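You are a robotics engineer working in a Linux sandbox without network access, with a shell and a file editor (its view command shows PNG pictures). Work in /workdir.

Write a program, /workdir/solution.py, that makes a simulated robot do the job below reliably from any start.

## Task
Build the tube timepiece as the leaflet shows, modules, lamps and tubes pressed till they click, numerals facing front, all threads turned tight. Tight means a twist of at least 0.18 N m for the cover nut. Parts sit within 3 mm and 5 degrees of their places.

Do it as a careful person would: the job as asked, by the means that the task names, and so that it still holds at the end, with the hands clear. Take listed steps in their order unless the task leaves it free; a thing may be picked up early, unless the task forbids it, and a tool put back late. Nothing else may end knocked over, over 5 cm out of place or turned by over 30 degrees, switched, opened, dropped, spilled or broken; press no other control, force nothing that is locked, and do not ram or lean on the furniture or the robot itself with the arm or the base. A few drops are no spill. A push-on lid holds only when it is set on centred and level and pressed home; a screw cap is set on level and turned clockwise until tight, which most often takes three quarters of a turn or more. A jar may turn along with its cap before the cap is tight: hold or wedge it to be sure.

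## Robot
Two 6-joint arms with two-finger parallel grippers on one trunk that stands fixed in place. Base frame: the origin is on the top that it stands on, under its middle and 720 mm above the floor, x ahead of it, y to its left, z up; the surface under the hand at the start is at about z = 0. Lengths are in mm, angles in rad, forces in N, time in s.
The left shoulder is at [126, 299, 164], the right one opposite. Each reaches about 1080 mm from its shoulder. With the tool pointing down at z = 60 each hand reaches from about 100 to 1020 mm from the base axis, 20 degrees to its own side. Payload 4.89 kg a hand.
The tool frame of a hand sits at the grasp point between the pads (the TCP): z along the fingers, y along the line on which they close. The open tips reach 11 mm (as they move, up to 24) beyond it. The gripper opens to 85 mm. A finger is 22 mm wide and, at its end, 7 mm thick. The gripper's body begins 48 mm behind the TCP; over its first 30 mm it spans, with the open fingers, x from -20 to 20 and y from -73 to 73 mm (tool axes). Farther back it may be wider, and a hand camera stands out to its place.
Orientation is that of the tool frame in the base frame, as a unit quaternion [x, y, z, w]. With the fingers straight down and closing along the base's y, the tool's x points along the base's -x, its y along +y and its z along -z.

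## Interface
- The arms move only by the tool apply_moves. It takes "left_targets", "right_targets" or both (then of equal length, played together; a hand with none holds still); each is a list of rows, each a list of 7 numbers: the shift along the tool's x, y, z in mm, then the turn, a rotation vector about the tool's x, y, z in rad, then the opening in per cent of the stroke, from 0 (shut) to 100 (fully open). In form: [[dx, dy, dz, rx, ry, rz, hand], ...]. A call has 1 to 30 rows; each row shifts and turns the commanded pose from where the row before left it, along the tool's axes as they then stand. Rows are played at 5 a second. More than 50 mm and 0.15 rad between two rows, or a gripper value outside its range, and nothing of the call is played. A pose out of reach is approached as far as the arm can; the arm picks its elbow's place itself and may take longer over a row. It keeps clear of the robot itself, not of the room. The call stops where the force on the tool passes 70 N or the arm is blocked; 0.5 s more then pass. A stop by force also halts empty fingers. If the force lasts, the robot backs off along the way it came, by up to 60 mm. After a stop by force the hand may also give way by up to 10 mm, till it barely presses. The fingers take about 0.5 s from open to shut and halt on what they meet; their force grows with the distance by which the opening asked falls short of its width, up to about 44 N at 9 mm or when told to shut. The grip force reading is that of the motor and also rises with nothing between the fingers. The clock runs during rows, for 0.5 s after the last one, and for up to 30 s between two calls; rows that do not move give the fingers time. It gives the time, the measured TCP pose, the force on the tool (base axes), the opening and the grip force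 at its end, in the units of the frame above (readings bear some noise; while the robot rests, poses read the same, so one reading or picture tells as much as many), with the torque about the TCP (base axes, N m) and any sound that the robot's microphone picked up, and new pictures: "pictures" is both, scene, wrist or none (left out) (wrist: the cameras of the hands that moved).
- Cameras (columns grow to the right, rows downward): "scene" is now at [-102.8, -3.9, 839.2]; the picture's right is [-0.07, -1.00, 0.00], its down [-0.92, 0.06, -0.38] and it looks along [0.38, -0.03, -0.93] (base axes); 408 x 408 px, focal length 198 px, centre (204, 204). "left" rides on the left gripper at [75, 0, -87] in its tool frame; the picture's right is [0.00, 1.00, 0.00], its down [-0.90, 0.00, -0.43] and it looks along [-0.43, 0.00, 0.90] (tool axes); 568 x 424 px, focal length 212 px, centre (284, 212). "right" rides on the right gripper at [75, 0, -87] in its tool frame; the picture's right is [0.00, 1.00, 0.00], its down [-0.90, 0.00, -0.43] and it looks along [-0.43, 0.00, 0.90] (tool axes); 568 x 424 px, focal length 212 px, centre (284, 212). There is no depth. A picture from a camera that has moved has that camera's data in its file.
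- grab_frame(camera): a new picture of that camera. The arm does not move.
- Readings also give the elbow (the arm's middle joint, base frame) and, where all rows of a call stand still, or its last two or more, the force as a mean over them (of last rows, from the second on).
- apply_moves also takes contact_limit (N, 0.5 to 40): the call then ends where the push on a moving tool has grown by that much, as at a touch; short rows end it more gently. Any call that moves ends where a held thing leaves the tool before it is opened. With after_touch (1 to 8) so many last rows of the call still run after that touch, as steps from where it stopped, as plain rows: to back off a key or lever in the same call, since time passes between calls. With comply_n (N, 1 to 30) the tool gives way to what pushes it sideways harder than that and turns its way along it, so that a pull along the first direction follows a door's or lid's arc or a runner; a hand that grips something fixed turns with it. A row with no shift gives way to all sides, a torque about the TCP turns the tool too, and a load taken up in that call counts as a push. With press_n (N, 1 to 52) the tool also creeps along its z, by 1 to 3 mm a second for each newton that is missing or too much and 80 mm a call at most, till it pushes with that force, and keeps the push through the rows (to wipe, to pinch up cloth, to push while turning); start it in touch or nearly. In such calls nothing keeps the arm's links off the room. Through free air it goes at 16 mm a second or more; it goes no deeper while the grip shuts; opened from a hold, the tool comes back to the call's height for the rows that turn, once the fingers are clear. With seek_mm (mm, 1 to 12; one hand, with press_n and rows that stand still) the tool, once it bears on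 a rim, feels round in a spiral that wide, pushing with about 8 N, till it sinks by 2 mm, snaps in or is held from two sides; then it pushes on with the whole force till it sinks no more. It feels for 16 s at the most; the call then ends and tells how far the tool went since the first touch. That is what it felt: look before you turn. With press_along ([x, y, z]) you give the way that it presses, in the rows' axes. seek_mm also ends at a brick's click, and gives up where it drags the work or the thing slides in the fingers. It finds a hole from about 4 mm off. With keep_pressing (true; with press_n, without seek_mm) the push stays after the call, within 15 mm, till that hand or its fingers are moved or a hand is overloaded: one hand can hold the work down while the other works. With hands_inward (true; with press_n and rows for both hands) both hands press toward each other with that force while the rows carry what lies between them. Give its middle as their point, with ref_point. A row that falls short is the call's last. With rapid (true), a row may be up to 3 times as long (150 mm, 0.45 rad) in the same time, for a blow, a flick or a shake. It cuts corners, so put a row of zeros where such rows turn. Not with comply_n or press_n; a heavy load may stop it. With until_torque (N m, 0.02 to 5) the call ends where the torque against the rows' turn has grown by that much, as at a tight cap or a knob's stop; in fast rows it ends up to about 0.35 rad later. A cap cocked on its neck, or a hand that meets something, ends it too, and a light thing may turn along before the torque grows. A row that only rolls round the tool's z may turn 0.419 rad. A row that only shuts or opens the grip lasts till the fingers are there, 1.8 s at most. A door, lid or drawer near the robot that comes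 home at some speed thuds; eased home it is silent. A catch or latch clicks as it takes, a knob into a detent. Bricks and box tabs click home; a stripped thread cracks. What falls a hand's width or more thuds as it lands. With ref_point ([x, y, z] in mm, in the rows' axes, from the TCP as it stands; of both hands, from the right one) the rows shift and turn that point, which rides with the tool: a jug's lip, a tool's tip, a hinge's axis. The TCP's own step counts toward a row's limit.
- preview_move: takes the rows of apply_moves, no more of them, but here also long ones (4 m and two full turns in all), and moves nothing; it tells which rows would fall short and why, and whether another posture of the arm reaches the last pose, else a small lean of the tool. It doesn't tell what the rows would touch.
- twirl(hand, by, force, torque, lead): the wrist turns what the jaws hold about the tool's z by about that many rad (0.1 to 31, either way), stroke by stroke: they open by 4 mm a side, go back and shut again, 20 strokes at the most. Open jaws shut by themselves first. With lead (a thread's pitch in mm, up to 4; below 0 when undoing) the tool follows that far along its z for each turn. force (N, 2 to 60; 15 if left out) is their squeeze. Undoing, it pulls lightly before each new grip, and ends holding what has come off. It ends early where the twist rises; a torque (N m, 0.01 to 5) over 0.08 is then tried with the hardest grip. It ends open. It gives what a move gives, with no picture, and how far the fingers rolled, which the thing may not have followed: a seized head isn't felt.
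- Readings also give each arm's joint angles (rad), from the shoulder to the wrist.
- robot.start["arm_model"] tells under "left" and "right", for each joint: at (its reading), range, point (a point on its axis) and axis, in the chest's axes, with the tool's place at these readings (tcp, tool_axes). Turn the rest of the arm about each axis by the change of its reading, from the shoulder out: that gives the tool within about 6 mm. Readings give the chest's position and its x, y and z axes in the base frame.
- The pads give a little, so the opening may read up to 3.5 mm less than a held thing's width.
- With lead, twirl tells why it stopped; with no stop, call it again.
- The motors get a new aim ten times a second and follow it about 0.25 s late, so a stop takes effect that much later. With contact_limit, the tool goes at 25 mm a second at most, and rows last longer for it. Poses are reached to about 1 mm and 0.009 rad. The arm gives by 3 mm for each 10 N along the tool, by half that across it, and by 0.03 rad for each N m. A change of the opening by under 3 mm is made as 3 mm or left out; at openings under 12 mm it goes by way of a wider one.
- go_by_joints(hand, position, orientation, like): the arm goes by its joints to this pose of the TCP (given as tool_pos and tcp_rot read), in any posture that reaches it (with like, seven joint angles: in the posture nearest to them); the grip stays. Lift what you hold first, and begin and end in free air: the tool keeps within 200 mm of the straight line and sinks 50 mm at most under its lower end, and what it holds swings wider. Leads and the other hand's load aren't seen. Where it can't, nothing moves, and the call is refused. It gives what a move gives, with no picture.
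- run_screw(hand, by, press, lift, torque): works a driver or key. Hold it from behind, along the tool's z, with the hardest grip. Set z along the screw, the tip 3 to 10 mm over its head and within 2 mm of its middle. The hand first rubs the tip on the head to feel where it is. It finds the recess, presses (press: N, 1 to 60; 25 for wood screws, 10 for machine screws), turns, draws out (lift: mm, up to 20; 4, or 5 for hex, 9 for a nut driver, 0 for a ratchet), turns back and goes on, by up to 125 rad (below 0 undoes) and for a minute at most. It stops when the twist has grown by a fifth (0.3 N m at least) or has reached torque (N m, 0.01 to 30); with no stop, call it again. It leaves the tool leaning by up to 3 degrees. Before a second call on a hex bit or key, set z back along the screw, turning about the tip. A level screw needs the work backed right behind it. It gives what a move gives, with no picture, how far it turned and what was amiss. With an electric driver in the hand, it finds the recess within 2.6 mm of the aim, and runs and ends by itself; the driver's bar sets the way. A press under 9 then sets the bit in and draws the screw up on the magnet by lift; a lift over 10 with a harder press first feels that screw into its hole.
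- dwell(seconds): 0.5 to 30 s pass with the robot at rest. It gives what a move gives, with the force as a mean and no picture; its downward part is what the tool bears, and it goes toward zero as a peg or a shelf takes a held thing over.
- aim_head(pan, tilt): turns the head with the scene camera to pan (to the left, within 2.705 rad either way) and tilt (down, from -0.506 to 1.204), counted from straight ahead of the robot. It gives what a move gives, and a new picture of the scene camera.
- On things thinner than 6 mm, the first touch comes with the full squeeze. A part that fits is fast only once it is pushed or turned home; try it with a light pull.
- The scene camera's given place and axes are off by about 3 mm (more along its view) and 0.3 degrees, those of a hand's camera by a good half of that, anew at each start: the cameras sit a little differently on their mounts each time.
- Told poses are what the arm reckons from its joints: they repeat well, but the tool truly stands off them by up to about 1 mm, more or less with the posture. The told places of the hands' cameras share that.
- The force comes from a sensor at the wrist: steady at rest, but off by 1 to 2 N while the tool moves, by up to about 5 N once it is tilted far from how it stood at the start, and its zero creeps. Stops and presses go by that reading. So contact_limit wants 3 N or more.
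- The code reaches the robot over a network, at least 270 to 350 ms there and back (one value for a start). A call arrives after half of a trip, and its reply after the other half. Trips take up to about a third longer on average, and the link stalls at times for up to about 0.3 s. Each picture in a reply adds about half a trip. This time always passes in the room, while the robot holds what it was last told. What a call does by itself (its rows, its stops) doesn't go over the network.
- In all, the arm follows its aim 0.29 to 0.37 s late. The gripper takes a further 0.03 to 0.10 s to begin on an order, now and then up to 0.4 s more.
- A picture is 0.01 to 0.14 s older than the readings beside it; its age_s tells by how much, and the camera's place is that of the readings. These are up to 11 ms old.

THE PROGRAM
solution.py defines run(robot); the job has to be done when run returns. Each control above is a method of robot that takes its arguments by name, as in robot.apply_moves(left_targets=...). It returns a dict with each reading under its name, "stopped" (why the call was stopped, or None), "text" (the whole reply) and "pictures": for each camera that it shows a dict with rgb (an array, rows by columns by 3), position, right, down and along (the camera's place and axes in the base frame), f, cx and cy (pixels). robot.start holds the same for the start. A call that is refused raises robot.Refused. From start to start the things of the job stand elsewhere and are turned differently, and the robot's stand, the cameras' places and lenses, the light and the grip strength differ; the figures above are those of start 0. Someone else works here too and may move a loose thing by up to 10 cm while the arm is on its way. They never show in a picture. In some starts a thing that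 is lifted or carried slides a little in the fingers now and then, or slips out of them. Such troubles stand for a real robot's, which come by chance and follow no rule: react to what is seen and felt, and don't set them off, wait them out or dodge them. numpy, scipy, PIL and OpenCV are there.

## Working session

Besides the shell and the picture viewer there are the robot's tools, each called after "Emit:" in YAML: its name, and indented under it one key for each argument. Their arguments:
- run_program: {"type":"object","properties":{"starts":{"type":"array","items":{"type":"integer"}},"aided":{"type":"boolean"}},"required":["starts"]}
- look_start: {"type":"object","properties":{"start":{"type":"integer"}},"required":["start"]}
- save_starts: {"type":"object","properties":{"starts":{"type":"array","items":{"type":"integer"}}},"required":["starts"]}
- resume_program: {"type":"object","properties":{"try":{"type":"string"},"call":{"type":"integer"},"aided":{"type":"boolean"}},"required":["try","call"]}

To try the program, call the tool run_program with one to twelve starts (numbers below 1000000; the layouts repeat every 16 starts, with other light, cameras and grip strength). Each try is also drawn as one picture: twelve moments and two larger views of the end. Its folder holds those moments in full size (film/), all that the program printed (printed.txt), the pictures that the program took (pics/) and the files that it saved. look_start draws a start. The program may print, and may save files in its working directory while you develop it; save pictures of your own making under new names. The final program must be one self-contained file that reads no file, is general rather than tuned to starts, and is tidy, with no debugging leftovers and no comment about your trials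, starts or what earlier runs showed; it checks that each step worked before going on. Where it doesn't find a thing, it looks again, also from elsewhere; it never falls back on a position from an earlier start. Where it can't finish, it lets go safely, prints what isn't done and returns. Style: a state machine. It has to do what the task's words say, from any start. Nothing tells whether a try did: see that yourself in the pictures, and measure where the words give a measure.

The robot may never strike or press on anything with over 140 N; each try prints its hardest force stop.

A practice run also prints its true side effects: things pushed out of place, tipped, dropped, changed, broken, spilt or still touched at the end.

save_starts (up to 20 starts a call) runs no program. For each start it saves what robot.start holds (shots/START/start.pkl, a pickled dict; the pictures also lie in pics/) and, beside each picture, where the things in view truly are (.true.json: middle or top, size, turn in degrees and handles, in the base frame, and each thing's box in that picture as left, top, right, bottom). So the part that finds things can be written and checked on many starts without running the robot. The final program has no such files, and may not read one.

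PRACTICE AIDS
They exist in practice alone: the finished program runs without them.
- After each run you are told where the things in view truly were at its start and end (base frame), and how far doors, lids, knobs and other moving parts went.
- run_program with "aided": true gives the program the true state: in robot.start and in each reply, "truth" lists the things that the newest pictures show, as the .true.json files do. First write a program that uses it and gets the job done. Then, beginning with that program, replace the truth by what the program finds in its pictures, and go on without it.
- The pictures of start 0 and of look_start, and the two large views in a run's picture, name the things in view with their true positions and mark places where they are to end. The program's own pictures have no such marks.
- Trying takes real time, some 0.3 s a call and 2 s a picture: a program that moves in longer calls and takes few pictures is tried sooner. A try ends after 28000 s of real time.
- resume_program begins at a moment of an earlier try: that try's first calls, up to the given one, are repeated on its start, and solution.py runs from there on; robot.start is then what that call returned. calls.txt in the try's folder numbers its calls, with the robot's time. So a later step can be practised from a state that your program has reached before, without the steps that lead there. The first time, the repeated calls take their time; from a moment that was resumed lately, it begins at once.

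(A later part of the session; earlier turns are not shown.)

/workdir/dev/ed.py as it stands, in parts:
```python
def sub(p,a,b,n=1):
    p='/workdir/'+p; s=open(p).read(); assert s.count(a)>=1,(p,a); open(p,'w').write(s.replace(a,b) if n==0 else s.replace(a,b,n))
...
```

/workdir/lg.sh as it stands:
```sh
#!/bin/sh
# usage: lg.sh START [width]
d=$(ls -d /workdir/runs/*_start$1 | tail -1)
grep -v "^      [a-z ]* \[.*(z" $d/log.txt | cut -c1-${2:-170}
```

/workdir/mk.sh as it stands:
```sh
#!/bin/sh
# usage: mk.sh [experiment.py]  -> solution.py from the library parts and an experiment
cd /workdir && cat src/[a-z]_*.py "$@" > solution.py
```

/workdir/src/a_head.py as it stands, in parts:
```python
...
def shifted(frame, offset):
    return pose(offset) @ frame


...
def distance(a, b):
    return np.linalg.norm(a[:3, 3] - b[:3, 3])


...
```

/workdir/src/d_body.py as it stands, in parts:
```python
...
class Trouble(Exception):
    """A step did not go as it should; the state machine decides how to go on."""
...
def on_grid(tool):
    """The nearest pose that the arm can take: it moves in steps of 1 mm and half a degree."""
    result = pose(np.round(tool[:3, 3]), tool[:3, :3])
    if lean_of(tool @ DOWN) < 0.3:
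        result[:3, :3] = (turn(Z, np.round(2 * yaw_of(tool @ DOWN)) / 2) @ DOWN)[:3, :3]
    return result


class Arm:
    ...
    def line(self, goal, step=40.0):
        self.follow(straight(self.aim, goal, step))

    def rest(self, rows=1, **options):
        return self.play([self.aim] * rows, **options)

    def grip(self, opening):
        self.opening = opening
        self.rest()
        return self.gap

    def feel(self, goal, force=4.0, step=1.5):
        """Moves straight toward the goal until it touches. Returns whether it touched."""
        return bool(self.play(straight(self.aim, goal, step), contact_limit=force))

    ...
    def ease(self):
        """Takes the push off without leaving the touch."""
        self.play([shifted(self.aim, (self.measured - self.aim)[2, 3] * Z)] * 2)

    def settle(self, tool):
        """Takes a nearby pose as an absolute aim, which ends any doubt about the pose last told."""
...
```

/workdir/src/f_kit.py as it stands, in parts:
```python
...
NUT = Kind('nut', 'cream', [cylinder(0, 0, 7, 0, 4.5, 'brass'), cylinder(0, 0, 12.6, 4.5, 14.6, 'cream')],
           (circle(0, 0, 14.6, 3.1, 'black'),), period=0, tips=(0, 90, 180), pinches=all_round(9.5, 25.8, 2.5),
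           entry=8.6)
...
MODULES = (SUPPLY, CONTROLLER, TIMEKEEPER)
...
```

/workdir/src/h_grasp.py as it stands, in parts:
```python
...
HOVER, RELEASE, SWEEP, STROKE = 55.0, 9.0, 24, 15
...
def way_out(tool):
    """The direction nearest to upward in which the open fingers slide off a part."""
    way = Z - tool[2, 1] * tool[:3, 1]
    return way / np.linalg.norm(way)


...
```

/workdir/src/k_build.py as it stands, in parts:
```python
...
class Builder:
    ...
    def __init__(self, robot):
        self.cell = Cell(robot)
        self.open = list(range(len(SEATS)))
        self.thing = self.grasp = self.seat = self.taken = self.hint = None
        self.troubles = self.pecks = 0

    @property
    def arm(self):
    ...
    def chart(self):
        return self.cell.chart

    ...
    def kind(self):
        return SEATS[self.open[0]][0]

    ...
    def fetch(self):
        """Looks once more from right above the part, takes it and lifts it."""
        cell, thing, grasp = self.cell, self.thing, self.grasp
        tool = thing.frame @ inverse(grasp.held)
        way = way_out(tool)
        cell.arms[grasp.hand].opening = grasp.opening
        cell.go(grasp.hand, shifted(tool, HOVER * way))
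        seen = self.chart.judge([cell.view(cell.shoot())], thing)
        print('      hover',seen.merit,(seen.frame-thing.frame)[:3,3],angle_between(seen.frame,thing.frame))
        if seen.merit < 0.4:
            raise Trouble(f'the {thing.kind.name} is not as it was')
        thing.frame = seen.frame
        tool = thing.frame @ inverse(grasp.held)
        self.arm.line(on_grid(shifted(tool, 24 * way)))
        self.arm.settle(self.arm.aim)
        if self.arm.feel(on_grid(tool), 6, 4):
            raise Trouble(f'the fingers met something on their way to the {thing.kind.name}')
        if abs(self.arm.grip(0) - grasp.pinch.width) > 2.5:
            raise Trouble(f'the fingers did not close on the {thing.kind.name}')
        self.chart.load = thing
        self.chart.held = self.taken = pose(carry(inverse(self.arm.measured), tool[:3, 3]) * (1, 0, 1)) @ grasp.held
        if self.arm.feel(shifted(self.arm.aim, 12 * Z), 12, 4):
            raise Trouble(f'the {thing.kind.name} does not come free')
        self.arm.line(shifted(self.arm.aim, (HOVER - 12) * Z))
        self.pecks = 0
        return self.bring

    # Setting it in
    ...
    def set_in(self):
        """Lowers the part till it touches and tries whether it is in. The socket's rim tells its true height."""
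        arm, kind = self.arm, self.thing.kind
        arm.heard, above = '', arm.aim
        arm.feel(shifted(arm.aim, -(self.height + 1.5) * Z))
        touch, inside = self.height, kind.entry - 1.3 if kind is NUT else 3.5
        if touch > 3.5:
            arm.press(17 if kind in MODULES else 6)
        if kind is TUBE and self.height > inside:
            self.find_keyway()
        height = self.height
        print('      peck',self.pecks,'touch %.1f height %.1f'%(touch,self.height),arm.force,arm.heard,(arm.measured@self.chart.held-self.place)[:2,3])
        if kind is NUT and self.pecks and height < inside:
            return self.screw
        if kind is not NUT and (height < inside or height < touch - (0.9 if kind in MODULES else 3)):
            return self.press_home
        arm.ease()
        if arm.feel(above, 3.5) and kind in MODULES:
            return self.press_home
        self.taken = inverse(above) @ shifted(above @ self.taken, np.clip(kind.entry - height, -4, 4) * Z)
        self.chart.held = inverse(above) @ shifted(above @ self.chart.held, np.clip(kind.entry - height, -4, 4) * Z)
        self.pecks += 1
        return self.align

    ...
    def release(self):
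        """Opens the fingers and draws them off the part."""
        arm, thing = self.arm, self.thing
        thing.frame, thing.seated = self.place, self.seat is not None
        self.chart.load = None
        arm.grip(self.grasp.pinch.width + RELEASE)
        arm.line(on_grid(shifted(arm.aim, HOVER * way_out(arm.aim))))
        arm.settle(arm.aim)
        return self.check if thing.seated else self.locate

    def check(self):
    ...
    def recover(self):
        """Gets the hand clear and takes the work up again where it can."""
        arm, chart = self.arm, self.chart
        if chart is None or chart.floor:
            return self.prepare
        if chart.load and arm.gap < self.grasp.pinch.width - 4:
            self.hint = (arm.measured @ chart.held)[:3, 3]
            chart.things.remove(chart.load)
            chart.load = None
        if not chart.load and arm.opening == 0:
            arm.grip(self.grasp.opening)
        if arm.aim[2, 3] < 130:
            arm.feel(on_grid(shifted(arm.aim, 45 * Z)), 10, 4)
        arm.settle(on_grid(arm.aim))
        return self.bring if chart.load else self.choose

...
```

```bash
cd /workdir && cat src/i_chart.py src/j_cell.py dev/x_dbg.py dev/ed.py dev/vs.py dev/lib.py dev/shots.py dev/truth.py
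```

```text
class Chart:
    """What is known of the bench and of the things on it."""

    def __init__(self, bench):
        self.bench, self.things, self.floor = bench, [], TALLEST
        self.load = self.held = None

    def all_of(self, kind):
        return [thing for thing in self.things if thing.kind is kind]

    def loose(self, *kinds):
        return [thing for thing in self.apart_from() if thing.kind in kinds and not thing.seated]

    def apart_from(self, *things):
        return [thing for thing in self.things if thing not in things and thing is not self.load]

    @property
    def plinth(self):
        return self.all_of(PLINTH)[0]

    def searches(self, views, *without):
        return [Search(view, self.bench, self.apart_from(*without)) for view in views]

    def judge(self, views, thing, free=False):
        return judge(self.searches(views, thing), thing.kind, thing.frame, solids_of(self.apart_from(thing)), free)

    def measure_plinth(self, view, in_the_way=()):
        """Brings the plinth, with all that sits on it, to where a view shows it."""
        plinth = self.plinth
        solids = [*solids_of(self.apart_from(plinth), glass=True), *in_the_way]
        frame = find_plinth(view, self.bench, upright(*plinth.frame[:2, 3], 0, yaw_of(plinth.frame)), solids)
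        change = frame @ inverse(plinth.frame)
        for thing in self.things:
            if thing.seated or thing is plinth:
                thing.frame = change @ thing.frame

    def find_slab(self, views, kind, levels=(0,)):
        searches = self.searches(views)
        found = [self.judge(views, find_slab(searches, kind, self.bench, level)) for level in levels]
        return [thing for thing in sorted(found, key=lambda thing: -thing.merit)[:1] if thing.merit > SURE]

    def find_tube_holder(self, views):
        """The holder, turned so that the tubes in it stand at their end."""
        def tubes_at_end(frame):
            return sum(self.judge(views, Thing(TUBE, frame @ pose(slot))).merit for slot in SLOTS[TUBE][:2])

        return [Thing(TUBE_HOLDER, max(holder.frame, spun(holder.frame, 180), key=tubes_at_end))
                for holder in self.find_slab(views, TUBE_HOLDER)]

    def find(self, views, kind, near=None, within_mm=np.inf):
        """Things of a kind that the views show and that are not on the chart."""
        if kind is COVER:
            return self.find_slab(views, COVER, (REST_TOP, 0))
        if kind is TUBE:
            slots = [holder.frame @ pose(slot) for holder in self.all_of(TUBE_HOLDER) for slot in SLOTS[TUBE]]
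            tubes = [self.judge(views, Thing(TUBE, slot)) for slot in slots
                     if all(distance(slot, tube.frame) > 20 for tube in self.all_of(TUBE))]
            return [tube for tube in tubes if tube.merit > 0.4]
        return find_parts(views, self.bench, self.apart_from(), kind, near, within_mm)

    def revise(self, views):
        """Forgets the loose parts that the views show to be gone, and notes the missing things that they show."""
        for thing in self.loose(*KIT):
            if max(sight_of(view, thing, solids_of(self.apart_from(thing))) for view in views) > 0.5:
                if self.judge(views, thing).merit < 0.28:
                    print(f'the {thing.kind.name} is no longer where it was')
                    self.things.remove(thing)
        if not self.all_of(TUBE_HOLDER):
            self.things += self.find_tube_holder(views)
        for kind in (COVER, TUBE, *MODULES, NUT, LAMP, SPACER):
            missing = KIT[kind] - len(self.all_of(kind))
            for thing in self.find(views, kind)[:missing] if missing else ():
                self.note(thing)

    def note(self, thing):
        """Puts a part on the chart, and with it what it rests in."""
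        self.things.append(thing)
        if thing.kind is COVER and thing.frame[2, 3] > REST_TOP / 2 and not self.all_of(COVER_REST):
            self.things.append(Thing(COVER_REST, shifted(thing.frame, -REST_TOP * Z)))
        if thing.kind in MODULES and abs(thing.frame[2, 3] - SUNK) < 1 and not self.all_of(MODULE_HOLDER):
            self.things.append(Thing(MODULE_HOLDER, thing.frame @ inverse(pose(SLOTS[thing.kind][0]))))


# ---------------------------------------------------------------- the robot at its bench

NEAR, WIDE = 170.0, 330.0


@dataclass
class Shot:
    """A picture of a hand's camera, with how the robot stood."""
    hand: str
    picture: dict
    tool: np.ndarray
    blockers: list


class Cell:
    """The robot, with what it has learnt of its cameras and of the bench."""

    def __init__(self, robot):
        self.robot, self.chart = robot, None
        self.arms = {hand: Arm(robot, hand) for hand in HANDS}
        self.lenses = {hand: self.told_lens(hand) for hand in HANDS}
        self.arm, self.parked = self.arms[HANDS[0]], set()

    @property
    def joints(self):
        return {hand: arm.joints for hand, arm in self.arms.items()}

    def told_lens(self, hand):
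        """A hand camera's pose in the tool's frame and its zoom, before calibration."""
        return inverse(told_pose(self.robot.start, hand)) @ camera_pose(self.robot.start['pictures'][hand]), 1.0

    def planner(self, hand, *without):
        other = PARKED if self.parked else self.arms[HANDS[hand == 'right']].joints
        solids = solids_of(self.chart.apart_from(*without), glass=True)
        return Planner(hand, other, self.chart.bench, solids, self.chart.floor)

    def travel(self, arm, tool):
        load = carry(self.chart.held, self.chart.load.kind.points) if self.chart.load else None
        planner = self.planner(arm.hand)
        escape = planner.escape(arm.aim, arm.opening, load)
        path = planner.route([arm.aim, *escape][-1], tool, arm.opening, load)
        if path is None:
            raise Trouble(f'no free way for the {arm.hand} arm')
        arm.follow(escape + path)

    def park(self, hand):
        if hand not in self.parked:
            self.travel(self.arms[hand], forward(hand, PARKED)[0])
            self.parked.add(hand)

    def go(self, hand, tool):
        """Takes this hand to a pose through free air, with the other arm parked."""
        self.park(HANDS[hand == 'right'])
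        self.arm = self.arms[hand]
        self.parked.discard(hand)
        self.travel(self.arm, on_grid(tool))
        self.arm.settle(on_grid(tool))

    def overview(self, pan):
        picture = self.robot.aim_head(pan=pan, tilt=1.15)['pictures']['scene']
        return View(picture, camera_pose(picture), robot_solids(self.joints))

    def shoot(self):
        arm = self.arm
        arm.reply = self.robot.grab_frame(camera=arm.hand)
        fingers = [solid.moved(arm.measured) for solid in hand_solids(arm.gap)]
        return Shot(arm.hand, arm.reply['pictures'][arm.hand], arm.measured,
                    robot_solids(self.joints, arm.hand) + fingers)

    def view(self, shot):
        mount, zoom = self.lenses[shot.hand]
        view = View(shot.picture, shot.tool @ mount, shot.blockers, zoom)
        view.balance(self.chart.bench, solids_of(self.chart.things, glass=True))
        return view

    def vantages(self, hands, target, reach, slant, dislike):
        """Free poses from which a hand's camera sees the target, the most fitting first."""
        options = []
        for hand, azimuth, lean, stretch in itertools.product(hands, range(0, 360, 15), (0, 12, -12, 24, -20, 36),
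                                                              (1, 1.2, 1.5)):
            aside = np.clip(slant + lean, 12, 27)
            tool = turn(Z, azimuth) @ DOWN @ turn(Y, aside - slant - lean)
            ray = reach * stretch * carry(turn(Y, -aside), Z)
            tool = shifted(tool, target - carry(tool, CAMERA + ray))
            q = joints_for(hand, tool)
            if q is not None:
                effort = 5 * np.abs(q - self.arms[hand].joints).max() + 15 * (hand in self.parked)
                options.append((abs(lean) + 60 * (stretch - 1) + effort + dislike(carry(tool, CAMERA)), hand, tool))
        planners = {hand: self.planner(hand) for hand in hands}
        for _, hand, tool in sorted(options, key=lambda option: option[0]):
            own, things = planners[hand].room(tool, self.arms[hand].opening)
            if own > 10 and things > 18 and planners[hand].sees(tool, target):
                yield hand, tool

    def look_at(self, target, reach=NEAR, slant=20, earlier=(), side=None, hands=HANDS):
        """A picture of the target, or None. It is taken slant degrees from overhead, from a given side if
        there is one, and else from another direction than the earlier cameras."""
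        def dislike(eye):
            way = (eye - target) / np.linalg.norm(eye - target)
            if side is not None:
                return abs(wrap(np.degrees(np.arctan2(way[1], way[0])) - side))
            return sum(3 * max(40 - np.degrees(np.arccos(min(way @ (other - target) / np.linalg.norm(other - target), 1))), 0)
                       for other in earlier)

        for hand, tool in itertools.islice(self.vantages(hands, np.array(target, float), reach, slant, dislike), 3):
            try:
                self.go(hand, tool)
                return self.shoot()
            except Trouble as trouble:
                print(f'{trouble}; trying another place to look from')
        return None

    def calibrate(self, hand):
        """Learns how a hand's camera sits on its mount from several pictures of the plinth."""
        plinth, shots = self.chart.plinth, []
        for place, reach, slant in ((0, 300, 10), (-50, NEAR, 30), (50, NEAR, 30), (0, 210, 35)):
            eyes = [shot.picture['position'] for shot in shots]
            shot = self.look_at(carry(plinth.frame, (place, 0, BOARD)), reach, slant, eyes, hands=[hand])
            if shot:
                shots.append(shot)
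                self.chart.measure_plinth(self.view(shot))
        if len(shots) < 3:
            raise Trouble(f'the {hand} camera gets no view of the plinth')
        mount, zoom = self.lenses[hand]
        plinth.frame = upright(*plinth.frame[:2, 3], 0, yaw_of(plinth.frame))
        for reaches in ((6, 4, 3), (3, 2, 1.25)):
            sights = [(view, visible_edges(view, PLINTH, plinth.frame),
                       lambda p, camera=view.frame: np.diag([1 + p[9] / 100, 1 + p[9] / 100, 1, 1])
                       @ inverse(camera @ nudge(p)) @ plinth.frame @ upright(p[6], p[7], 0, p[8]))
                      for view in map(self.view, shots)]
            p, share, _ = register(sights, (2, 2, 3.5, 0.25, 0.25, 0.25, 3, 3, 1, 0.3), reaches)
            mount, zoom = self.lenses[hand] = mount @ nudge(p), zoom * (1 + p[9] / 100)
            plinth.frame = plinth.frame @ upright(p[6], p[7], 0, p[8])
        print(hand, 'lens', mount[:3, 3]-CAMERA, np.degrees(Rotation.from_matrix((inverse(self.told_lens(hand)[0])@mount)[:3, :3]).as_rotvec()), '%.4f %.2f'%(zoom, share), plinth.frame[:2,3],'%.2f'%yaw_of(plinth.frame))
        if share < 0.4:
            self.lenses[hand] = self.told_lens(hand)
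            raise Trouble(f'the pictures of the {hand} camera do not agree')
        return shots


import pickle, time, traceback
np.set_printoptions(precision=2, suppress=True, linewidth=200)
import builtins
_log=open('log.txt','w')
def print(*a,**k): builtins.print(*a,file=_log,flush=True)
def pack(solids): return [(s.frame,s.half,s.radius) for s in solids]
_shoot=Cell.shoot; _count=[0]; _last=[None]
def shoot(self):
    shot=_shoot(self); a=self.arm; c=self.chart
    pickle.dump(dict(hand=shot.hand,pic=shot.picture,blockers=pack(shot.blockers),aim=a.aim,measured=a.measured,truth=_truth[0],gap=a.gap,lenses=self.lenses,taken=_builder[0].taken,pinch=_builder[0].grasp and _builder[0].grasp.pinch.point,bench=(c.bench.far,c.bench.left),things=[(t.kind.name,t.frame,t.merit,t.seated) for t in c.things],load=c.load and c.things.index(c.load),held=c.held,t=a.reply['time_s']),open('s%03d.pkl'%_count[0],'wb'))
    print('   shot',_count[0],shot.hand,'t',a.reply['time_s'],a.aim[:3,3],'yaw %.0f lean %.0f'%(yaw_of(a.aim@DOWN),lean_of(a.aim@DOWN)),flush=True); _count[0]+=1
    if _truth[0] and c.load:
        F=a.measured@_builder[0].taken; mid=carry(F,c.load.kind.middle); name=_names[c.load.kind]
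        T=sorted([t for t in _truth[0] if t['name']==name],key=lambda t:np.linalg.norm(t['centre']-mid))
        if T: t=T[0]; print('      TRUE',name,'off(tool)',((t['centre']-mid)@a.measured[:3,:3]).round(1),'dyaw %.0f'%wrap(t['yaw']-yaw_of(F)),'tilt %s/%.0f'%(t['tilt'],lean_of(F)))
        else: print('      TRUE none')
    return shot
Cell.shoot=shoot
def _trace(name):
    f=getattr(Builder,name)
    def g(self):
        t0=time.process_time()
        try: return f(self)
        finally:
            th=self.thing; x=''
            if name in('survey',): x='; '.join('%s %s y%.0f t%.0f m%.2f'%(t.kind.name[:8],t.frame[:3,3].round(),yaw_of(t.frame),lean_of(t.frame),t.merit) for t in self.chart.things)
            if name in('locate','read_tube'): x='%s %s y%.0f t%.0f m%.2f'%(th.kind.name,th.frame[:3,3],yaw_of(th.frame),lean_of(th.frame),th.merit)
            if name=='plan' and self.grasp: G=self.grasp; x='%s seat %s cost %.0f lean %.0f/%.0f open %.0f'%(G.hand,self.seat,G.cost,lean_of(th.frame@inverse(G.held)@DOWN),lean_of(self.place@inverse(G.held)@DOWN),G.opening)
            if name not in('choose','bring','align','set_in','release','press_home'): print('['+name+']','t',self.arm.reply['time_s'],'call',_calls[0],'cpu %.1f'%(time.process_time()-t0),x)
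    g.__name__=name; setattr(Builder,name,g)
for _n in 'prepare survey choose search locate read_tube plan fetch bring align press_board set_down set_in press_home face_front screw release check recover finish give_up'.split(): _trace(_n)
_calls=[0]; _truth=[None]; _builder=[None]
_names={SUPPLY:'supply module',CONTROLLER:'controller module',TIMEKEEPER:'timekeeper module',SPACER:'cover spacer',COVER:'clock cover',NUT:'cover nut',LAMP:'dot lamp',TUBE:'digit tube'}
class Spy:
    def __init__(s,r): s.r=r; s.start=r.start; s.Refused=r.Refused
    def __getattr__(s,n):
        def f(**k):
            _calls[0]+=1; rep=getattr(s.r,n)(**k); t=rep['text']
            if n!='preview_move' and (rep.get('stopped') and 'force on the tool changed' not in rep['stopped'] or 'heard' in t): print('      !',n,_calls[0],rep.get('stopped'),re.findall(r'heard: (.*)',t))
            if n=='grab_frame' and rep.get('truth'): _truth[0]=rep['truth']['things'] if isinstance(rep['truth'],dict) and 'things' in rep['truth'] else rep['truth']
            return rep
        return f
def run(robot):
    _builder[0]=Builder(Spy(robot))
    try: _builder[0].run()
    except Exception: print(traceback.format_exc()); builtins.print(traceback.format_exc()[-600:])
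def sub(p,a,b,n=1):
    p='/workdir/'+p; s=open(p).read(); assert s.count(a)>=1,(p,a); open(p,'w').write(s.replace(a,b) if n==0 else s.replace(a,b,n))
def between(p,a,b,new):
    p='/workdir/'+p; s=open(p).read(); i=s.index(a); j=s.index(b,i+1) if b else len(s); open(p,'w').write(s[:i]+new+s[j:])
exec(open('/workdir/dev/lib.py').read()); exec(open('/workdir/dev/shots.py').read())
def held_view(d,k=4,w=70,plain=False,refit=True):
    v=shotview(d); T=things_of(d); items=[]
    if d['load'] is not None:
        L=T[d['load']]; tool=d.get('measured',d['aim']); L.frame=tool@d['held']
        if refit: L.frame,sh=home_in([v],L.kind,L.frame,(1.5,1,.2,.1,.2,.5*(L.kind.period>0)),pivot=pose(L.middle,tool[:3,:3])); print('%.2f'%sh)
        items=edge_items(v,[L],(255,255,0)); c=L.middle
    else: c=carry(d['aim'],(0,0,30))
    return draw(v,[] if plain else items,k,around(v,c,w))
if __name__=='__main__':
    ims=[]
    for a in sys.argv[1:]:
        r,i=a.split(':'); d=load('/workdir/runs/%s/s%03d.pkl'%(r if '_' in r else os.path.basename(rundir(int(r))),int(i)))
        ims.append(held_view(d,7,34))
    save('vs',tile(ims,3))
import glob,pickle,sys,json,os
for f in sorted(glob.glob('/workdir/src/*.py')): exec(compile(open(f).read(),f,'exec'))
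np.set_printoptions(precision=2,suppress=True,linewidth=200)
def save(name,im): cv2.imwrite('/workdir/view/'+name+'.png',np.ascontiguousarray(np.clip(im,0,255).astype(np.uint8)[...,::-1]))
MOUNT0=pose((75,0,-87),np.array([[0,-np.cos(.4443),-np.sin(.4443)],[1,0,0],[0,-np.sin(.4443),np.cos(.4443)]]))
def load(p): return pickle.load(open(p,'rb'))
def draw(view,items,k=3,crop=None,g=0.7,rot=True):
    im=(255*(np.clip(view.image,0,255)/255)**g).astype(np.uint8); im=cv2.resize(im,None,fx=k,fy=k,interpolation=cv2.INTER_CUBIC)
    for P,col in items:
        for x,y in ((view.project(P)+.5)*k-.5):
            if 0<=x<im.shape[1]-1 and 0<=y<im.shape[0]-1: im[int(y+.5),int(x+.5)]=col
    if crop is not None:
        x0,y0,x1,y1=[int(c*k) for c in crop]; P=400*k; im=np.pad(im,((P,P),(P,P),(0,0)))[max(y0+P,0):y1+P,max(x0+P,0):x1+P]
    return im[::-1,::-1] if rot else im
def tile(ims,c):
    H=max(i.shape[0] for i in ims); W=max(i.shape[1] for i in ims)
    ims=[np.pad(i,((0,H-i.shape[0]),(0,W-i.shape[1]),(0,0))) for i in ims]
    while len(ims)%c: ims.append(np.zeros_like(ims[0]))
    return np.vstack([np.hstack(ims[i:i+c]) for i in range(0,len(ims),c)])
def around(view,p,w,h=None):
    c=view.project(np.array(p,float)); h=h or w; x,y=int(c[0]),int(c[1]); return (x-w,y-h,x+w,y+h)
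exec(open('/workdir/dev/truth.py').read())
KINDS={k.name:k for k in (PLINTH,COVER,TUBE_HOLDER,MODULE_HOLDER,COVER_REST,*MODULES,NUT,SPACER,LAMP,TUBE)}
def rundir(s): return sorted(glob.glob('/workdir/runs/*_start%d'%s))[-1] if isinstance(s,int) else '/workdir/runs/'+s
def things_of(d):
    out=[]
    for n,F,m,seat in d['things']:
        out.append(Thing(KINDS[n],F,m,bool(seat)))
    return out
def shotview(d,lenses=None,things=None):
    M,z=(lenses or d['lenses']).get(d['hand'],(np.eye(4),1))
    v=View(d['pic'],(d['measured'] if M[0,3]>50 else camera_pose(d['pic']))@M,[Solid(*b) for b in d['blockers']],z); v.balance(Bench(*d['bench']),solids_of(things_of(d) if things is None else things,True)); return v
def shots(s): return [load(f) for f in sorted(glob.glob(rundir(s)+'/s[0-9]*.pkl'))]
def edge_items(v,things,col=(255,255,0)): return [(carry(t.frame,visible_edges(v,t.kind,t.frame,solids_of([o for o in things if o is not t]))[:,:3]),col) for t in things]
exec(open('/workdir/dev/d1.py').read().split("if __name__=='__main__':\n  for")[0])
KIND={v:k for k,v in NAMES.items()}
BENCH={0:(440,470),1:(438,424),2:(438,676),3:(440,520),4:(438,470),5:(438,470),6:(390,474),7:(438,472),8:(385,424),9:(440,472),10:(390,922),11:(438,470),12:(440,472),13:(440,472),14:(440,472),15:(390,422)}
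def true_things(s,L=None):
    L=L or layout(s); out=[]; H=holder_from(L); out.append(Thing(TUBE_HOLDER,H))
    for t in L:
        k=KIND.get(t['name'])
        if not k: continue
        x,y,z=t['centre']
        if k is PLINTH: F=upright(x,y,0,t['yaw'])
        elif t['tilt'] and k is LAMP: F=upright(x,y,0,t['yaw'])@k.lying(90)
        elif t['tilt'] and k is TIMEKEEPER: F=upright(x,y,0,t['yaw'])@k.lying(36)
        elif t['tilt']: F=upright(x,y,z,t['yaw'])@turn(Y,12)@pose(-k.middle)
        else: F=upright(x,y,{COVER:12,TUBE:7,LAMP:7}.get(k,7 if k in MODULES and z>14 else 0),t['yaw'])
        out.append(Thing(k,F))
        if k is COVER: out.append(Thing(COVER_REST,upright(x,y,0,t['yaw'])))
    M=[t for t in out if t.kind in MODULES and abs(t.frame[2,3]-7)<.01]
    m=M[0]; out.append(Thing(MODULE_HOLDER,shifted(m.frame@pose(({SUPPLY:-72,CONTROLLER:5,TIMEKEEPER:82}[m.kind],0,0)),-7*Z)))
    if s==2: out.append(Thing(LAMP,H@pose((75,26,7))))
    if s==10: out.append(Thing(NUT,upright(330,520,0)))
    return out
```

```bash
cd /workdir && mkdir -p bak/c7 && cp src/*.py bak/c7/ && python3 - <<'E'
exec(open('dev/ed.py').read())
K='src/k_build.py'
sub(K,"""        arm.ease()
        self.seat = self.seat if 'snap' in arm.heard else None
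        return self.release
""","""        arm.ease()
        if 'snap' not in arm.heard:
            raise Trouble(f'the {self.thing.kind.name} does not click')
        return self.release
""")
sub(K,"""        self.troubles = self.pecks = 0
""","""        self.troubles = self.pecks = 0
        self.engaged = False
""")
sub(K,"""        if self.arm.feel(shifted(self.arm.aim, 12 * Z), 12, 4):
            raise Trouble(f'the {thing.kind.name} does not come free')
        self.arm.line(shifted(self.arm.aim, (HOVER - 12) * Z))
        self.pecks = 0
        return self.bring
""","""        self.pecks, self.arm.heard = 0, ''
        if self.seat is not None and distance(thing.frame, self.place) < thing.kind.entry:
            self.engaged = True
            return self.screw if thing.kind is NUT else self.press_home
        if self.arm.feel(shifted(self.arm.aim, 12 * Z), 12, 4):
            raise Trouble(f'the {thing.kind.name} does not come free')
        self.arm.line(shifted(self.arm.aim, (HOVER - 12) * Z))
        return self.bring
""")
sub(K,"""        if kind is NUT and self.pecks and height < inside:
            return self.screw
        if kind is not NUT and (height < inside or height < touch - (0.9 if kind in MODULES else 3)):
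            return self.press_home
        arm.ease()
        if arm.feel(above, 3.5) and kind in MODULES:
            return self.press_home
""","""        sunk = kind is not NUT and height < touch - (0.9 if kind in MODULES else 3)
        self.engaged = sunk or height < inside and (self.pecks or kind is not NUT)
        if not self.engaged:
            arm.ease()
            self.engaged = arm.feel(above, 3.5) and kind in MODULES
        if self.engaged:
            return self.screw if kind is NUT else self.press_home
""")
sub(K,"""        self.chart.load = None
        arm.grip(self.grasp.pinch.width + RELEASE)
        arm.line(on_grid(shifted(arm.aim, HOVER * way_out(arm.aim))))
        arm.settle(arm.aim)
        return self.check if thing.seated else self.locate
""","""        self.let_go()
        return self.check if thing.seated else self.locate

    def let_go(self):
        arm = self.arm
        self.chart.load, self.engaged = None, False
        arm.grip(self.grasp.pinch.width + RELEASE)
        arm.line(on_grid(shifted(arm.aim, HOVER * way_out(arm.aim))))
        arm.settle(arm.aim)
""")
sub(K,"""        if not chart.load and arm.opening == 0:
""","""        if chart.load and self.engaged:
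            self.thing.frame = shifted(self.place, max(self.height, 0) * Z)
            arm.ease()
            self.let_go()
            return self.plan
        if not chart.load and arm.opening == 0:
""")
E
./mk.sh dev/x_dbg.py && python3 -c "import solution" ; rm -f log.txt
```

```text
(no output)
```

Emit:
run_program:
  starts: [9,21]
  aided: true

```text
start 9: the program ran to its end; ended at 39 s after 10 calls; force stops 0; side effects: none; picture: runs/038_start9/film.png
truly, at the start (base frame, mm): clock plinth middle [171.0, -100.0, 26.0], turned 63.0 degrees; clock cover middle [402.0, 20.0, 14.0], turned -90.0 degrees; supply module middle [405.0, -338.0, 17.0], turned -90.0 degrees; controller module middle [405.0, -268.0, 16.0], turned -90.0 degrees; timekeeper module middle [405.0, -190.0, 16.0], turned -90.0 degrees; cover nut middle [349.0, -331.0, 8.0], turned -14.0 degrees; cover nut middle [331.0, -206.0, 8.0], turned -64.0 degrees; digit tube middle [316.0, 226.0, 39.0], turned -58.0 degrees; dot lamp middle [331.0, 178.0, 29.0], turned -73.0 degrees; leaflet middle [541.0, 395.0, 133.0], turned 90.0 degrees; hood nut middle [725.0, 296.0, 125.0], turned 90.0 degrees; leaflet middle [539.0, -50.0, 133.0], turned -90.0 degrees; inlet hood middle [725.0, 230.0, 127.0], turned 90.0 degrees; fleece cassette middle [725.0, 230.0, 100.0], turned 90.0 degrees; new cassette middle [725.0, 230.0, 80.0], turned 90.0 degrees; hood nut middle [725.0, 164.0, 125.0], turned 90.0 degrees
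truly, at the end (base frame, mm): clock plinth middle [171.0, -100.0, 26.0], turned 63.0 degrees; cover spacer middle [254.0, 100.0, 6.0], turned -76.0 degrees; cover spacer middle [312.0, 65.0, 6.0], turned -127.0 degrees; clock cover middle [402.0, 20.0, 14.0], turned -90.0 degrees; supply module middle [405.0, -338.0, 17.0], turned -90.0 degrees; controller module middle [405.0, -268.0, 16.0], turned -90.0 degrees; timekeeper module middle [405.0, -190.0, 16.0], turned -90.0 degrees; cover nut middle [349.0, -331.0, 8.0], turned -14.0 degrees; cover nut middle [331.0, -206.0, 8.0], turned -64.0 degrees; digit tube middle [237.0, 306.0, 39.0], turned -73.0 degrees; digit tube middle [252.0, 259.0, 39.0], turned -93.0 degrees; dot lamp middle [331.0, 178.0, 29.0], turned -73.0 degrees; cover rest middle [402.0, 20.0, 6.0], turned -90.0 degrees; module holder middle [405.0, -265.0, 7.0], turned -90.0 degrees; leaflet middle [539.0, -50.0, 133.0], turned -90.0 degrees; tube holder middle [284.0, 242.0, 7.0], turned -73.0 degrees
above exception, another exception occurred:

Traceback (most recent call last):
  File "solution.py", line 1992, in run
    try: _builder[0].run()
         ~~~~~~~~~~~~~~~^^
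  File "solution.py", line 1553, in run
    state = state()
  File "solution.py", line 1976, in g
    if name not in('choose','bring','align','set_in','release','press_home'): print('['+name+']','t',self.arm.reply['time_s'],'call',_calls[0],'cpu %.1f'%(time.process_time()-t0),x)
                                                                                                     ~~~~~~~~~~~~~~^^^^^^^^^^
KeyError: 'time_s'

start 21: the program ran to its end; ended at 38 s after 10 calls; force stops 0; side effects: none; picture: runs/038_start21/film.png
truly, at the start (base frame, mm): clock plinth middle [130.0, -135.0, 26.0], turned 7.0 degrees; clock cover middle [402.0, 20.0, 14.0], turned -90.0 degrees; supply module middle [335.0, -345.0, 17.0], turned -114.0 degrees; controller module middle [364.0, -281.0, 16.0], turned -114.0 degrees; timekeeper module middle [396.0, -210.0, 16.0], turned -114.0 degrees; digit tube middle [256.0, 310.0, 39.0], turned -98.0 degrees; digit tube middle [308.0, 302.0, 39.0], turned -63.0 degrees; digit tube middle [300.0, 253.0, 39.0], turned -88.0 degrees; leaflet middle [541.0, 395.0, 133.0], turned 90.0 degrees; leaflet middle [551.0, -46.0, 133.0], turned -87.0 degrees; hood nut middle [725.0, 296.0, 125.0], turned 90.0 degrees; inlet hood middle [725.0, 230.0, 127.0], turned 90.0 degrees; fleece cassette middle [725.0, 230.0, 100.0], turned 90.0 degrees; new cassette middle [725.0, 230.0, 80.0], turned 90.0 degrees; yellow scrap tray middle [725.0, 470.0, 13.0], turned 90.0 degrees; hood nut middle [725.0, 164.0, 125.0], turned 90.0 degrees
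truly, at the end (base frame, mm): clock plinth middle [130.0, -135.0, 26.0], turned 7.0 degrees; cover spacer middle [254.0, -12.0, 6.0], turned 118.0 degrees; cover spacer middle [121.0, -292.0, 6.0], turned 108.0 degrees; clock cover middle [402.0, 20.0, 14.0], turned -90.0 degrees; supply module middle [335.0, -345.0, 17.0], turned -114.0 degrees; controller module middle [364.0, -281.0, 16.0], turned -114.0 degrees; cover nut middle [208.0, 80.0, 8.0], turned -76.0 degrees; cover nut middle [267.0, -430.0, 8.0], turned -86.0 degrees; digit tube middle [256.0, 310.0, 39.0], turned -98.0 degrees; digit tube middle [249.0, 260.0, 39.0], turned -118.0 degrees; digit tube middle [300.0, 253.0, 39.0], turned -88.0 degrees; module holder middle [365.0, -279.0, 7.0], turned -114.0 degrees; cover rest middle [402.0, 20.0, 6.0], turned -90.0 degrees
above exception, another exception occurred:

Traceback (most recent call last):
  File "solution.py", line 1992, in run
    try: _builder[0].run()
         ~~~~~~~~~~~~~~~^^
  File "solution.py", line 1553, in run
    state = state()
  File "solution.py", line 1976, in g
    if name not in('choose','bring','align','set_in','release','press_home'): print('['+name+']','t',self.arm.reply['time_s'],'call',_calls[0],'cpu %.1f'%(time.process_time()-t0),x)
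                                                                                                     ~~~~~~~~~~~~~~^^^^^^^^^^
KeyError: 'time_s'
```

```bash
cd /workdir && python3 - <<'E'
exec(open('dev/ed.py').read())
sub('src/j_cell.py',"""        arm.reply = self.robot.grab_frame(camera=arm.hand)
""","""        arm.rest(pictures='wrist')
""")
sub('dev/x_dbg.py',"if n=='grab_frame' and rep.get('truth')","if k.get('pictures') and rep.get('truth')")
E
./mk.sh dev/x_dbg.py
```

```text
(no output)
```

Emit:
run_program:
  starts: [9,21]
  aided: true

```text
start 9: the program ran to its end; ended at 1159 s after 542 calls; force stops 0; side effects: tc tube0 is still touched; picture: runs/039_start9/film.png
truly, at the start (base frame, mm): clock plinth middle [171.0, -100.0, 26.0], turned 63.0 degrees; clock cover middle [402.0, 20.0, 14.0], turned -90.0 degrees; supply module middle [405.0, -338.0, 17.0], turned -90.0 degrees; controller module middle [405.0, -268.0, 16.0], turned -90.0 degrees; timekeeper module middle [405.0, -190.0, 16.0], turned -90.0 degrees; cover nut middle [349.0, -331.0, 8.0], turned -14.0 degrees; cover nut middle [331.0, -206.0, 8.0], turned -64.0 degrees; digit tube middle [316.0, 226.0, 39.0], turned -58.0 degrees; dot lamp middle [331.0, 178.0, 29.0], turned -73.0 degrees; leaflet middle [541.0, 395.0, 133.0], turned 90.0 degrees; hood nut middle [725.0, 296.0, 125.0], turned 90.0 degrees; leaflet middle [539.0, -50.0, 133.0], turned -90.0 degrees; inlet hood middle [725.0, 230.0, 127.0], turned 90.0 degrees; fleece cassette middle [725.0, 230.0, 100.0], turned 90.0 degrees; new cassette middle [725.0, 230.0, 80.0], turned 90.0 degrees; hood nut middle [725.0, 164.0, 125.0], turned 90.0 degrees
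truly, at the end (base frame, mm): clock plinth middle [137.0, -164.0, 76.0], turned 64.0 degrees; clock cover middle [152.0, -174.0, 93.0], turned -116.0 degrees; supply module middle [81.0, -221.0, 84.0], turned 64.0 degrees; controller module middle [114.0, -154.0, 86.0], turned 63.0 degrees; timekeeper module middle [145.0, -91.0, 89.0], turned 64.0 degrees; cover nut middle [99.0, -281.0, 97.0], turned -45.0 degrees; cover nut middle [205.0, -66.0, 107.0], turned -60.0 degrees; digit tube middle [190.0, -95.0, 117.0], turned 64.0 degrees; digit tube middle [252.0, 259.0, 39.0], turned -93.0 degrees; digit tube middle [266.0, 211.0, 39.0], turned -113.0 degrees; digit tube middle [316.0, 226.0, 39.0], turned -58.0 degrees; dot lamp middle [169.0, -140.0, 104.0], turned -129.0 degrees; dot lamp middle [135.0, -207.0, 101.0], turned 111.0 degrees; cover rest middle [402.0, 20.0, 6.0], turned -90.0 degrees; module holder middle [405.0, -265.0, 7.0], turned -90.0 degrees; leaflet middle [539.0, -50.0, 133.0], turned -90.0 degrees

start 21: the program ran to its end; ended at 1432 s after 695 calls; force stops 0; side effects: none; picture: runs/039_start21/film.png
truly, at the start (base frame, mm): clock plinth middle [130.0, -135.0, 26.0], turned 7.0 degrees; clock cover middle [402.0, 20.0, 14.0], turned -90.0 degrees; supply module middle [335.0, -345.0, 17.0], turned -114.0 degrees; controller module middle [364.0, -281.0, 16.0], turned -114.0 degrees; timekeeper module middle [396.0, -210.0, 16.0], turned -114.0 degrees; digit tube middle [256.0, 310.0, 39.0], turned -98.0 degrees; digit tube middle [308.0, 302.0, 39.0], turned -63.0 degrees; digit tube middle [300.0, 253.0, 39.0], turned -88.0 degrees; leaflet middle [541.0, 395.0, 133.0], turned 90.0 degrees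; leaflet middle [551.0, -46.0, 133.0], turned -87.0 degrees; hood nut middle [725.0, 296.0, 125.0], turned 90.0 degrees; inlet hood middle [725.0, 230.0, 127.0], turned 90.0 degrees; fleece cassette middle [725.0, 230.0, 100.0], turned 90.0 degrees; new cassette middle [725.0, 230.0, 80.0], turned 90.0 degrees; yellow scrap tray middle [725.0, 470.0, 13.0], turned 90.0 degrees; hood nut middle [725.0, 164.0, 125.0], turned 90.0 degrees
truly, at the end (base frame, mm): clock plinth middle [131.0, -137.0, 26.0], turned 7.0 degrees; clock cover middle [134.0, -155.0, 42.0], turned -173.0 degrees; supply module middle [54.0, -121.0, 39.0], turned 7.0 degrees; controller module middle [129.0, -113.0, 38.0], turned 7.0 degrees; timekeeper module middle [198.0, -104.0, 38.0], turned 7.0 degrees; cover nut middle [15.0, -170.0, 51.0], turned 40.0 degrees; cover nut middle [253.0, -141.0, 51.0], turned -93.0 degrees; digit tube middle [221.0, -145.0, 62.0], turned 2.0 degrees; digit tube middle [46.0, -166.0, 62.0], turned 3.0 degrees; digit tube middle [72.0, -163.0, 63.0], turned 7.0 degrees; dot lamp middle [96.0, -160.0, 52.0], turned 27.0 degrees; dot lamp middle [171.0, -151.0, 52.0], turned 147.0 degrees
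```

```bash
cd /workdir; ./lg.sh 21 150 | grep -v "shot \|press \|stroke\|twist" | tail -150 | head -150
```

```text
[check] t 1038.8 call 492 cpu 0.3 
[locate] t 1038.8 call 492 cpu 0.0 tube [248.38 260.34   7.  ] y-96 t0 m0.47
      mark 0.83 at 239
[read_tube] t 1045.4 call 495 cpu 0.4 tube [248.2  260.65   7.  ] y-120 t0 m0.47
[plan] t 1045.4 call 495 cpu 0.1 left seat 15 cost 5 lean 0/0 open 31
      hover 0.6805870105813385 [ 0.88 -0.54  0.  ] 0.0
[fetch] t 1061.5 call 504 cpu 0.2 
      TRUE digit tube off(tool) [-0.3  0.5 -0.3] dyaw 2 tilt 1/1
      load 0.59 [-0.54 -0.07  0.  ] [ 0.  -0.3  0. ] gap 18.0
      TRUE digit tube off(tool) [-0.6  0.4 -0.1] dyaw 2 tilt 0/0
      load 0.48 [-0.06  0.03 -0.03] [-0.   0.2 -0. ] gap 18.0
      miss 0.70 [ 131.16 -135.74   -0.15] 6.71
      TRUE digit tube off(tool) [-0.6  0.4 -0.1] dyaw 2 tilt 0/0
      load 0.48 [-0.04 -0.03 -0.01] [-0.   0.2 -0. ] gap 18.0
      miss 0.75 [ 131.15 -135.72   -0.14] 6.67
      peck 0 touch 1.7 height 1.7 [-0.1  0.5  1.1]  [ 0.12 -0.15]
      ! apply_moves 516 None ['snap']
      ! apply_moves 518 stopped in row 2 (left hand): the torque grew by the amount asked; the commanded pose is now the measured one ['pop']
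      ! apply_moves 519 stopped in row 17 (left hand): the torque grew by the amount asked; the commanded pose is now the measured one []
      ends [  0.1 -14.6]
[face_front] t 1096.2 call 521 cpu 0.0 
      ! apply_moves 522 None ['snap']
      check 0.35 [ 0.27 -0.06  0.  ] edges 0.62
[check] t 1100.9 call 525 cpu 0.3 
[locate] t 1100.9 call 525 cpu 0.0 tube [255.63 310.08   7.  ] y-96 t0 m0.77
      lag [-0.8 -3.5 -1.6] 0.369526942078372 65
      off [-0.8 -3.7 -1.4] 0.2663374596123857 0.1
right_joint angles: [1.173, 0.681, 0.0, 1.264, 1.96, 1.62, 1.173]
right_elbow: [157.0, -169.9, 493.9]
right joints allow a turn about the tool's z of: [1.745, -4.189]
chest position: [0.1, -0.1, 164.1]
chest axes: [[1.0, 0.0, 0.0], [0.0, 1.0, 0.0], [0.0, 0.0, 1.0]]
head pan, tilt: [0.002, 1.148]
      mark 1.32 at -96
[read_tube] t 1136.9 call 534 cpu 2.9 tube [255.85 309.58   7.  ] y-96 t0 m0.77
[plan] t 1136.9 call 534 cpu 0.1 right seat 12 cost 5 lean 0/0 open 31
      hover 0.5774184811631791 [ 0.22 -0.24  0.  ] 0.0
[fetch] t 1149.7 call 543 cpu 0.2 
      TRUE digit tube off(tool) [-0.4 -0.2 -0.8] dyaw -2 tilt 1/0
      load 0.43 [-3.49 -1.07 -0.09] [ 0.1 -0.4 -0. ] gap 17.6
      TRUE digit tube off(tool) [-0.8  0.  -0.3] dyaw -2 tilt 1/1
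      load 0.55 [-0.17 -0.43  0.01] [ 0.2 -0.4 -0. ] gap 17.6
      miss 3.71 [ 131.46 -136.64   -0.08] 6.88
      TRUE digit tube off(tool) [-0.2  0.2 -0.4] dyaw -2 tilt 1/1
      load 0.54 [ 0.31 -0.3  -0.04] [ 0.1  0.1 -0. ] gap 17.6
      miss 0.76 [ 131.93 -136.58   -0.07] 6.89
      TRUE digit tube off(tool) [-0.1  0.3 -0.5] dyaw -2 tilt 0/0
      load 0.52 [ 0.34 -0.29 -0.09] [ 0.1  0.1 -0. ] gap 17.6
      miss 0.61 [ 131.78 -136.48   -0.17] 6.85
      peck 0 touch 1.8 height 1.8 [ 0.1 -0.1  1.4]  [ 0.31 -0.19]
      ! apply_moves 557 None ['snap']
      ! apply_moves 559 stopped in row 2 (right hand): the torque grew by the amount asked; the commanded pose is now the measured one ['pop']
      ! apply_moves 560 stopped in row 13 (right hand): the torque grew by the amount asked; the commanded pose is now the measured one []
      ends [ -0.1 -11.8]
[face_front] t 1179.4 call 560 cpu 0.0 
face_front: the tube does not turn in its keyway as it should
[recover] t 1184.4 call 564 cpu 0.0 
[plan] t 1184.4 call 564 cpu 0.2 right seat 12 cost 4 lean 0/0 open 31
      hover 0.3909225586141264 [0.32 0.03 0.  ] 0.0
[fetch] t 1189.1 call 567 cpu 0.2 
fetch: the tube is not as it was
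[recover] t 1190.5 call 568 cpu 0.0 
[locate] t 1190.5 call 568 cpu 0.0 tube [ 121.14 -156.9    31.09] y7 t0 m0.77
      mark 1.10 at 348
[read_tube] t 1194.8 call 571 cpu 0.3 tube [ 121.41 -156.99   31.09] y-11 t0 m0.77
[plan] t 1194.8 call 571 cpu 0.1 right seat 13 cost 9 lean 0/0 open 31
      hover 0.4648028031648309 [-0.65  0.29  0.  ] 0.0
[fetch] t 1212.6 call 580 cpu 0.2 
      TRUE digit tube off(tool) [-0.2 -0.  -0. ] dyaw 5 tilt 1/0
      load 0.52 [ 0.04 -0.09 -0.08] [-0.   0.1 -0. ] gap 17.6
      TRUE digit tube off(tool) [-0.   0.1 -0. ] dyaw 5 tilt 0/0
      load 0.46 [ 0.13 -0.12 -0.04] [-0.   0.2 -0. ] gap 17.6
      miss 0.16 [ 131.39 -136.76   -0.13] 6.94
      peck 0 touch 1.5 height 1.5 [0.3 0.1 1.2]  [-0.48  0.56]
      ! apply_moves 588 None ['snap']
      ! apply_moves 590 stopped in row 9 (right hand): the torque grew by the amount asked; the commanded pose is now the measured one ['pop']
      ! apply_moves 591 stopped in row 26 (right hand): the torque grew by the amount asked; the commanded pose is now the measured one []
      ends [  6.7 -17.3]
[face_front] t 1239.2 call 593 cpu 0.0 
      ! apply_moves 594 None ['snap']
      check 0.51 [ 0.11 -0.04  0.  ] edges 0.70
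[check] t 1243.9 call 597 cpu 0.3 
[locate] t 1243.9 call 597 cpu 0.0 tube [292.39 203.19   7.  ] y-96 t0 m0.62
      mark 1.59 at -84
[read_tube] t 1249.7 call 600 cpu 0.4 tube [293.08 203.27   7.  ] y-84 t0 m0.62
[plan] t 1249.7 call 600 cpu 0.4 right seat 11 cost 2 lean 0/0 open 31
      hover 0.8907644984299787 [-0.26 -0.2   0.  ] 0.0
[fetch] t 1264.6 call 609 cpu 0.2 
      TRUE digit tube off(tool) [ 0.1  0.1 -0.2] dyaw 1 tilt 0/0
      load 0.36 [-0.76  0.05 -0.02] [-0.  -0.7  0. ] gap 17.6
      TRUE digit tube off(tool) [-0.5  0.2 -0. ] dyaw 1 tilt 1/1
      load 0.77 [ 0.45 -0.16 -0.12] [-0.   0.4  0. ] gap 17.3
      miss 1.01 [ 131.74 -136.23    1.18] 6.93
      TRUE digit tube off(tool) [-0.2  0.2 -0.1] dyaw 1 tilt 0/0
      load 0.75 [ 0.68 -0.27 -0.18] [-0.   0.6  0. ] gap 17.3
      miss 0.31 [ 131.77 -136.19    1.05] 6.98
      peck 0 touch 0.7 height 0.7 [ 0.3 -0.2  1.2]  [0.41 0.03]
      ! apply_moves 620 None ['snap']
      ! apply_moves 622 stopped in row 15 (right hand): the torque grew by the amount asked; the commanded pose is now the measured one ['pop']
      ! apply_moves 623 stopped in row 28 (right hand): the torque grew by the amount asked; the commanded pose is now the measured one []
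      ends [ 12.3 -13.2]
[face_front] t 1298.5 call 625 cpu 0.0 
      check 0.36 [-0.21  0.24  0.  ] edges 0.67
[check] t 1303.2 call 629 cpu 0.3 
[locate] t 1303.2 call 629 cpu 0.0 tube [299.78 252.76   7.  ] y-96 t0 m0.56
      mark 1.66 at -87
[read_tube] t 1311.6 call 632 cpu 0.4 tube [300.26 252.81   7.  ] y-87 t0 m0.56
[plan] t 1311.6 call 632 cpu 0.3 right seat 12 cost 4 lean 0/0 open 31
      hover 0.7698739508430069 [ 0.06 -0.33  0.  ] 0.0
[fetch] t 1326.2 call 641 cpu 0.2 
      TRUE digit tube off(tool) [-0.4 -0.  -0.3] dyaw -1 tilt 0/0
      load 0.44 [-0.66 -0.04  0.1 ] [-0.1 -0.9  0. ] gap 17.3
      TRUE digit tube off(tool) [-0.3  0.   0.3] dyaw -1 tilt 1/1
      load 0.61 [0.02 0.   0.06] [-0.  -0.2 -0. ] gap 17.3
      miss 0.72 [ 131.73 -136.54    0.71] 6.96
      TRUE digit tube off(tool) [ 0.  -0.1  0.1] dyaw -1 tilt 1/0
      load 0.53 [-0.31  0.05  0.12] [-0.1 -0.5 -0. ] gap 17.3
      miss 0.15 [ 131.5  -136.48    0.47] 6.92
      peck 0 touch 1.0 height 1.0 [0.  0.  1.5]  [-0.08  0.25]
      ! apply_moves 652 None ['snap']
      ! apply_moves 654 stopped in row 15 (right hand): the torque grew by the amount asked; the commanded pose is now the measured one ['pop']
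      ! apply_moves 655 stopped in row 29 (right hand): the torque grew by the amount asked; the commanded pose is now the measured one []
      ends [ 13.3 -12.9]
[face_front] t 1361.0 call 657 cpu 0.0 
      check 0.40 [-0.04  0.28  0.  ] edges 0.69
[check] t 1365.7 call 661 cpu 0.3 
[locate] t 1365.7 call 661 cpu 0.0 tube [306.91 302.2    7.  ] y-96 t0 m0.43
      mark 1.32 at -63
[read_tube] t 1374.1 call 664 cpu 0.4 tube [307.14 302.2    7.  ] y-63 t0 m0.43
[plan] t 1374.1 call 664 cpu 0.3 right seat 14 cost 7 lean 0/0 open 31
      hover 0.8421721530289745 [ 0.64 -0.32  0.  ] 0.0
[fetch] t 1389.2 call 673 cpu 0.2 
      TRUE digit tube off(tool) [-1.3 -0.6 -0.8] dyaw 0 tilt 0/0
      load 0.53 [-1.31  0.11  0.14] [-0.1 -0.8 -0. ] gap 17.3
      TRUE digit tube off(tool) [-1.  -0.3 -0.3] dyaw 0 tilt 1/1
      load 0.59 [-0.55 -0.11 -0.02] [ 0.  -0.2 -0. ] gap 17.3
      miss 0.49 [ 131.75 -136.51    0.21] 6.90
      TRUE digit tube off(tool) [-0.8 -0.2 -0.4] dyaw 0 tilt 1/0
      load 0.64 [-0.57 -0.05 -0.04] [-0.  -0.2 -0. ] gap 17.3
      miss 0.09 [ 131.74 -136.57    0.14] 6.74
      peck 0 touch 1.3 height 1.3 [ 0.6 -0.5  1.7]  [0.11 0.3 ]
      ! apply_moves 684 None ['snap']
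      ! apply_moves 686 stopped in row 2 (right hand): the torque grew by the amount asked; the commanded pose is now the measured one ['pop']
      ! apply_moves 687 stopped in row 16 (right hand): the torque grew by the amount asked; the commanded pose is now the measured one []
      ends [ -0.  -13.5]
[face_front] t 1418.0 call 689 cpu 0.0 
      ! apply_moves 690 None ['snap']
      check 0.41 [0.34 0.04 0.  ] edges 0.71
[check] t 1422.7 call 693 cpu 0.3 
[finish] t 1432.3 call 695 cpu 0.4 
```

View /workdir/runs/039_start21/film.png

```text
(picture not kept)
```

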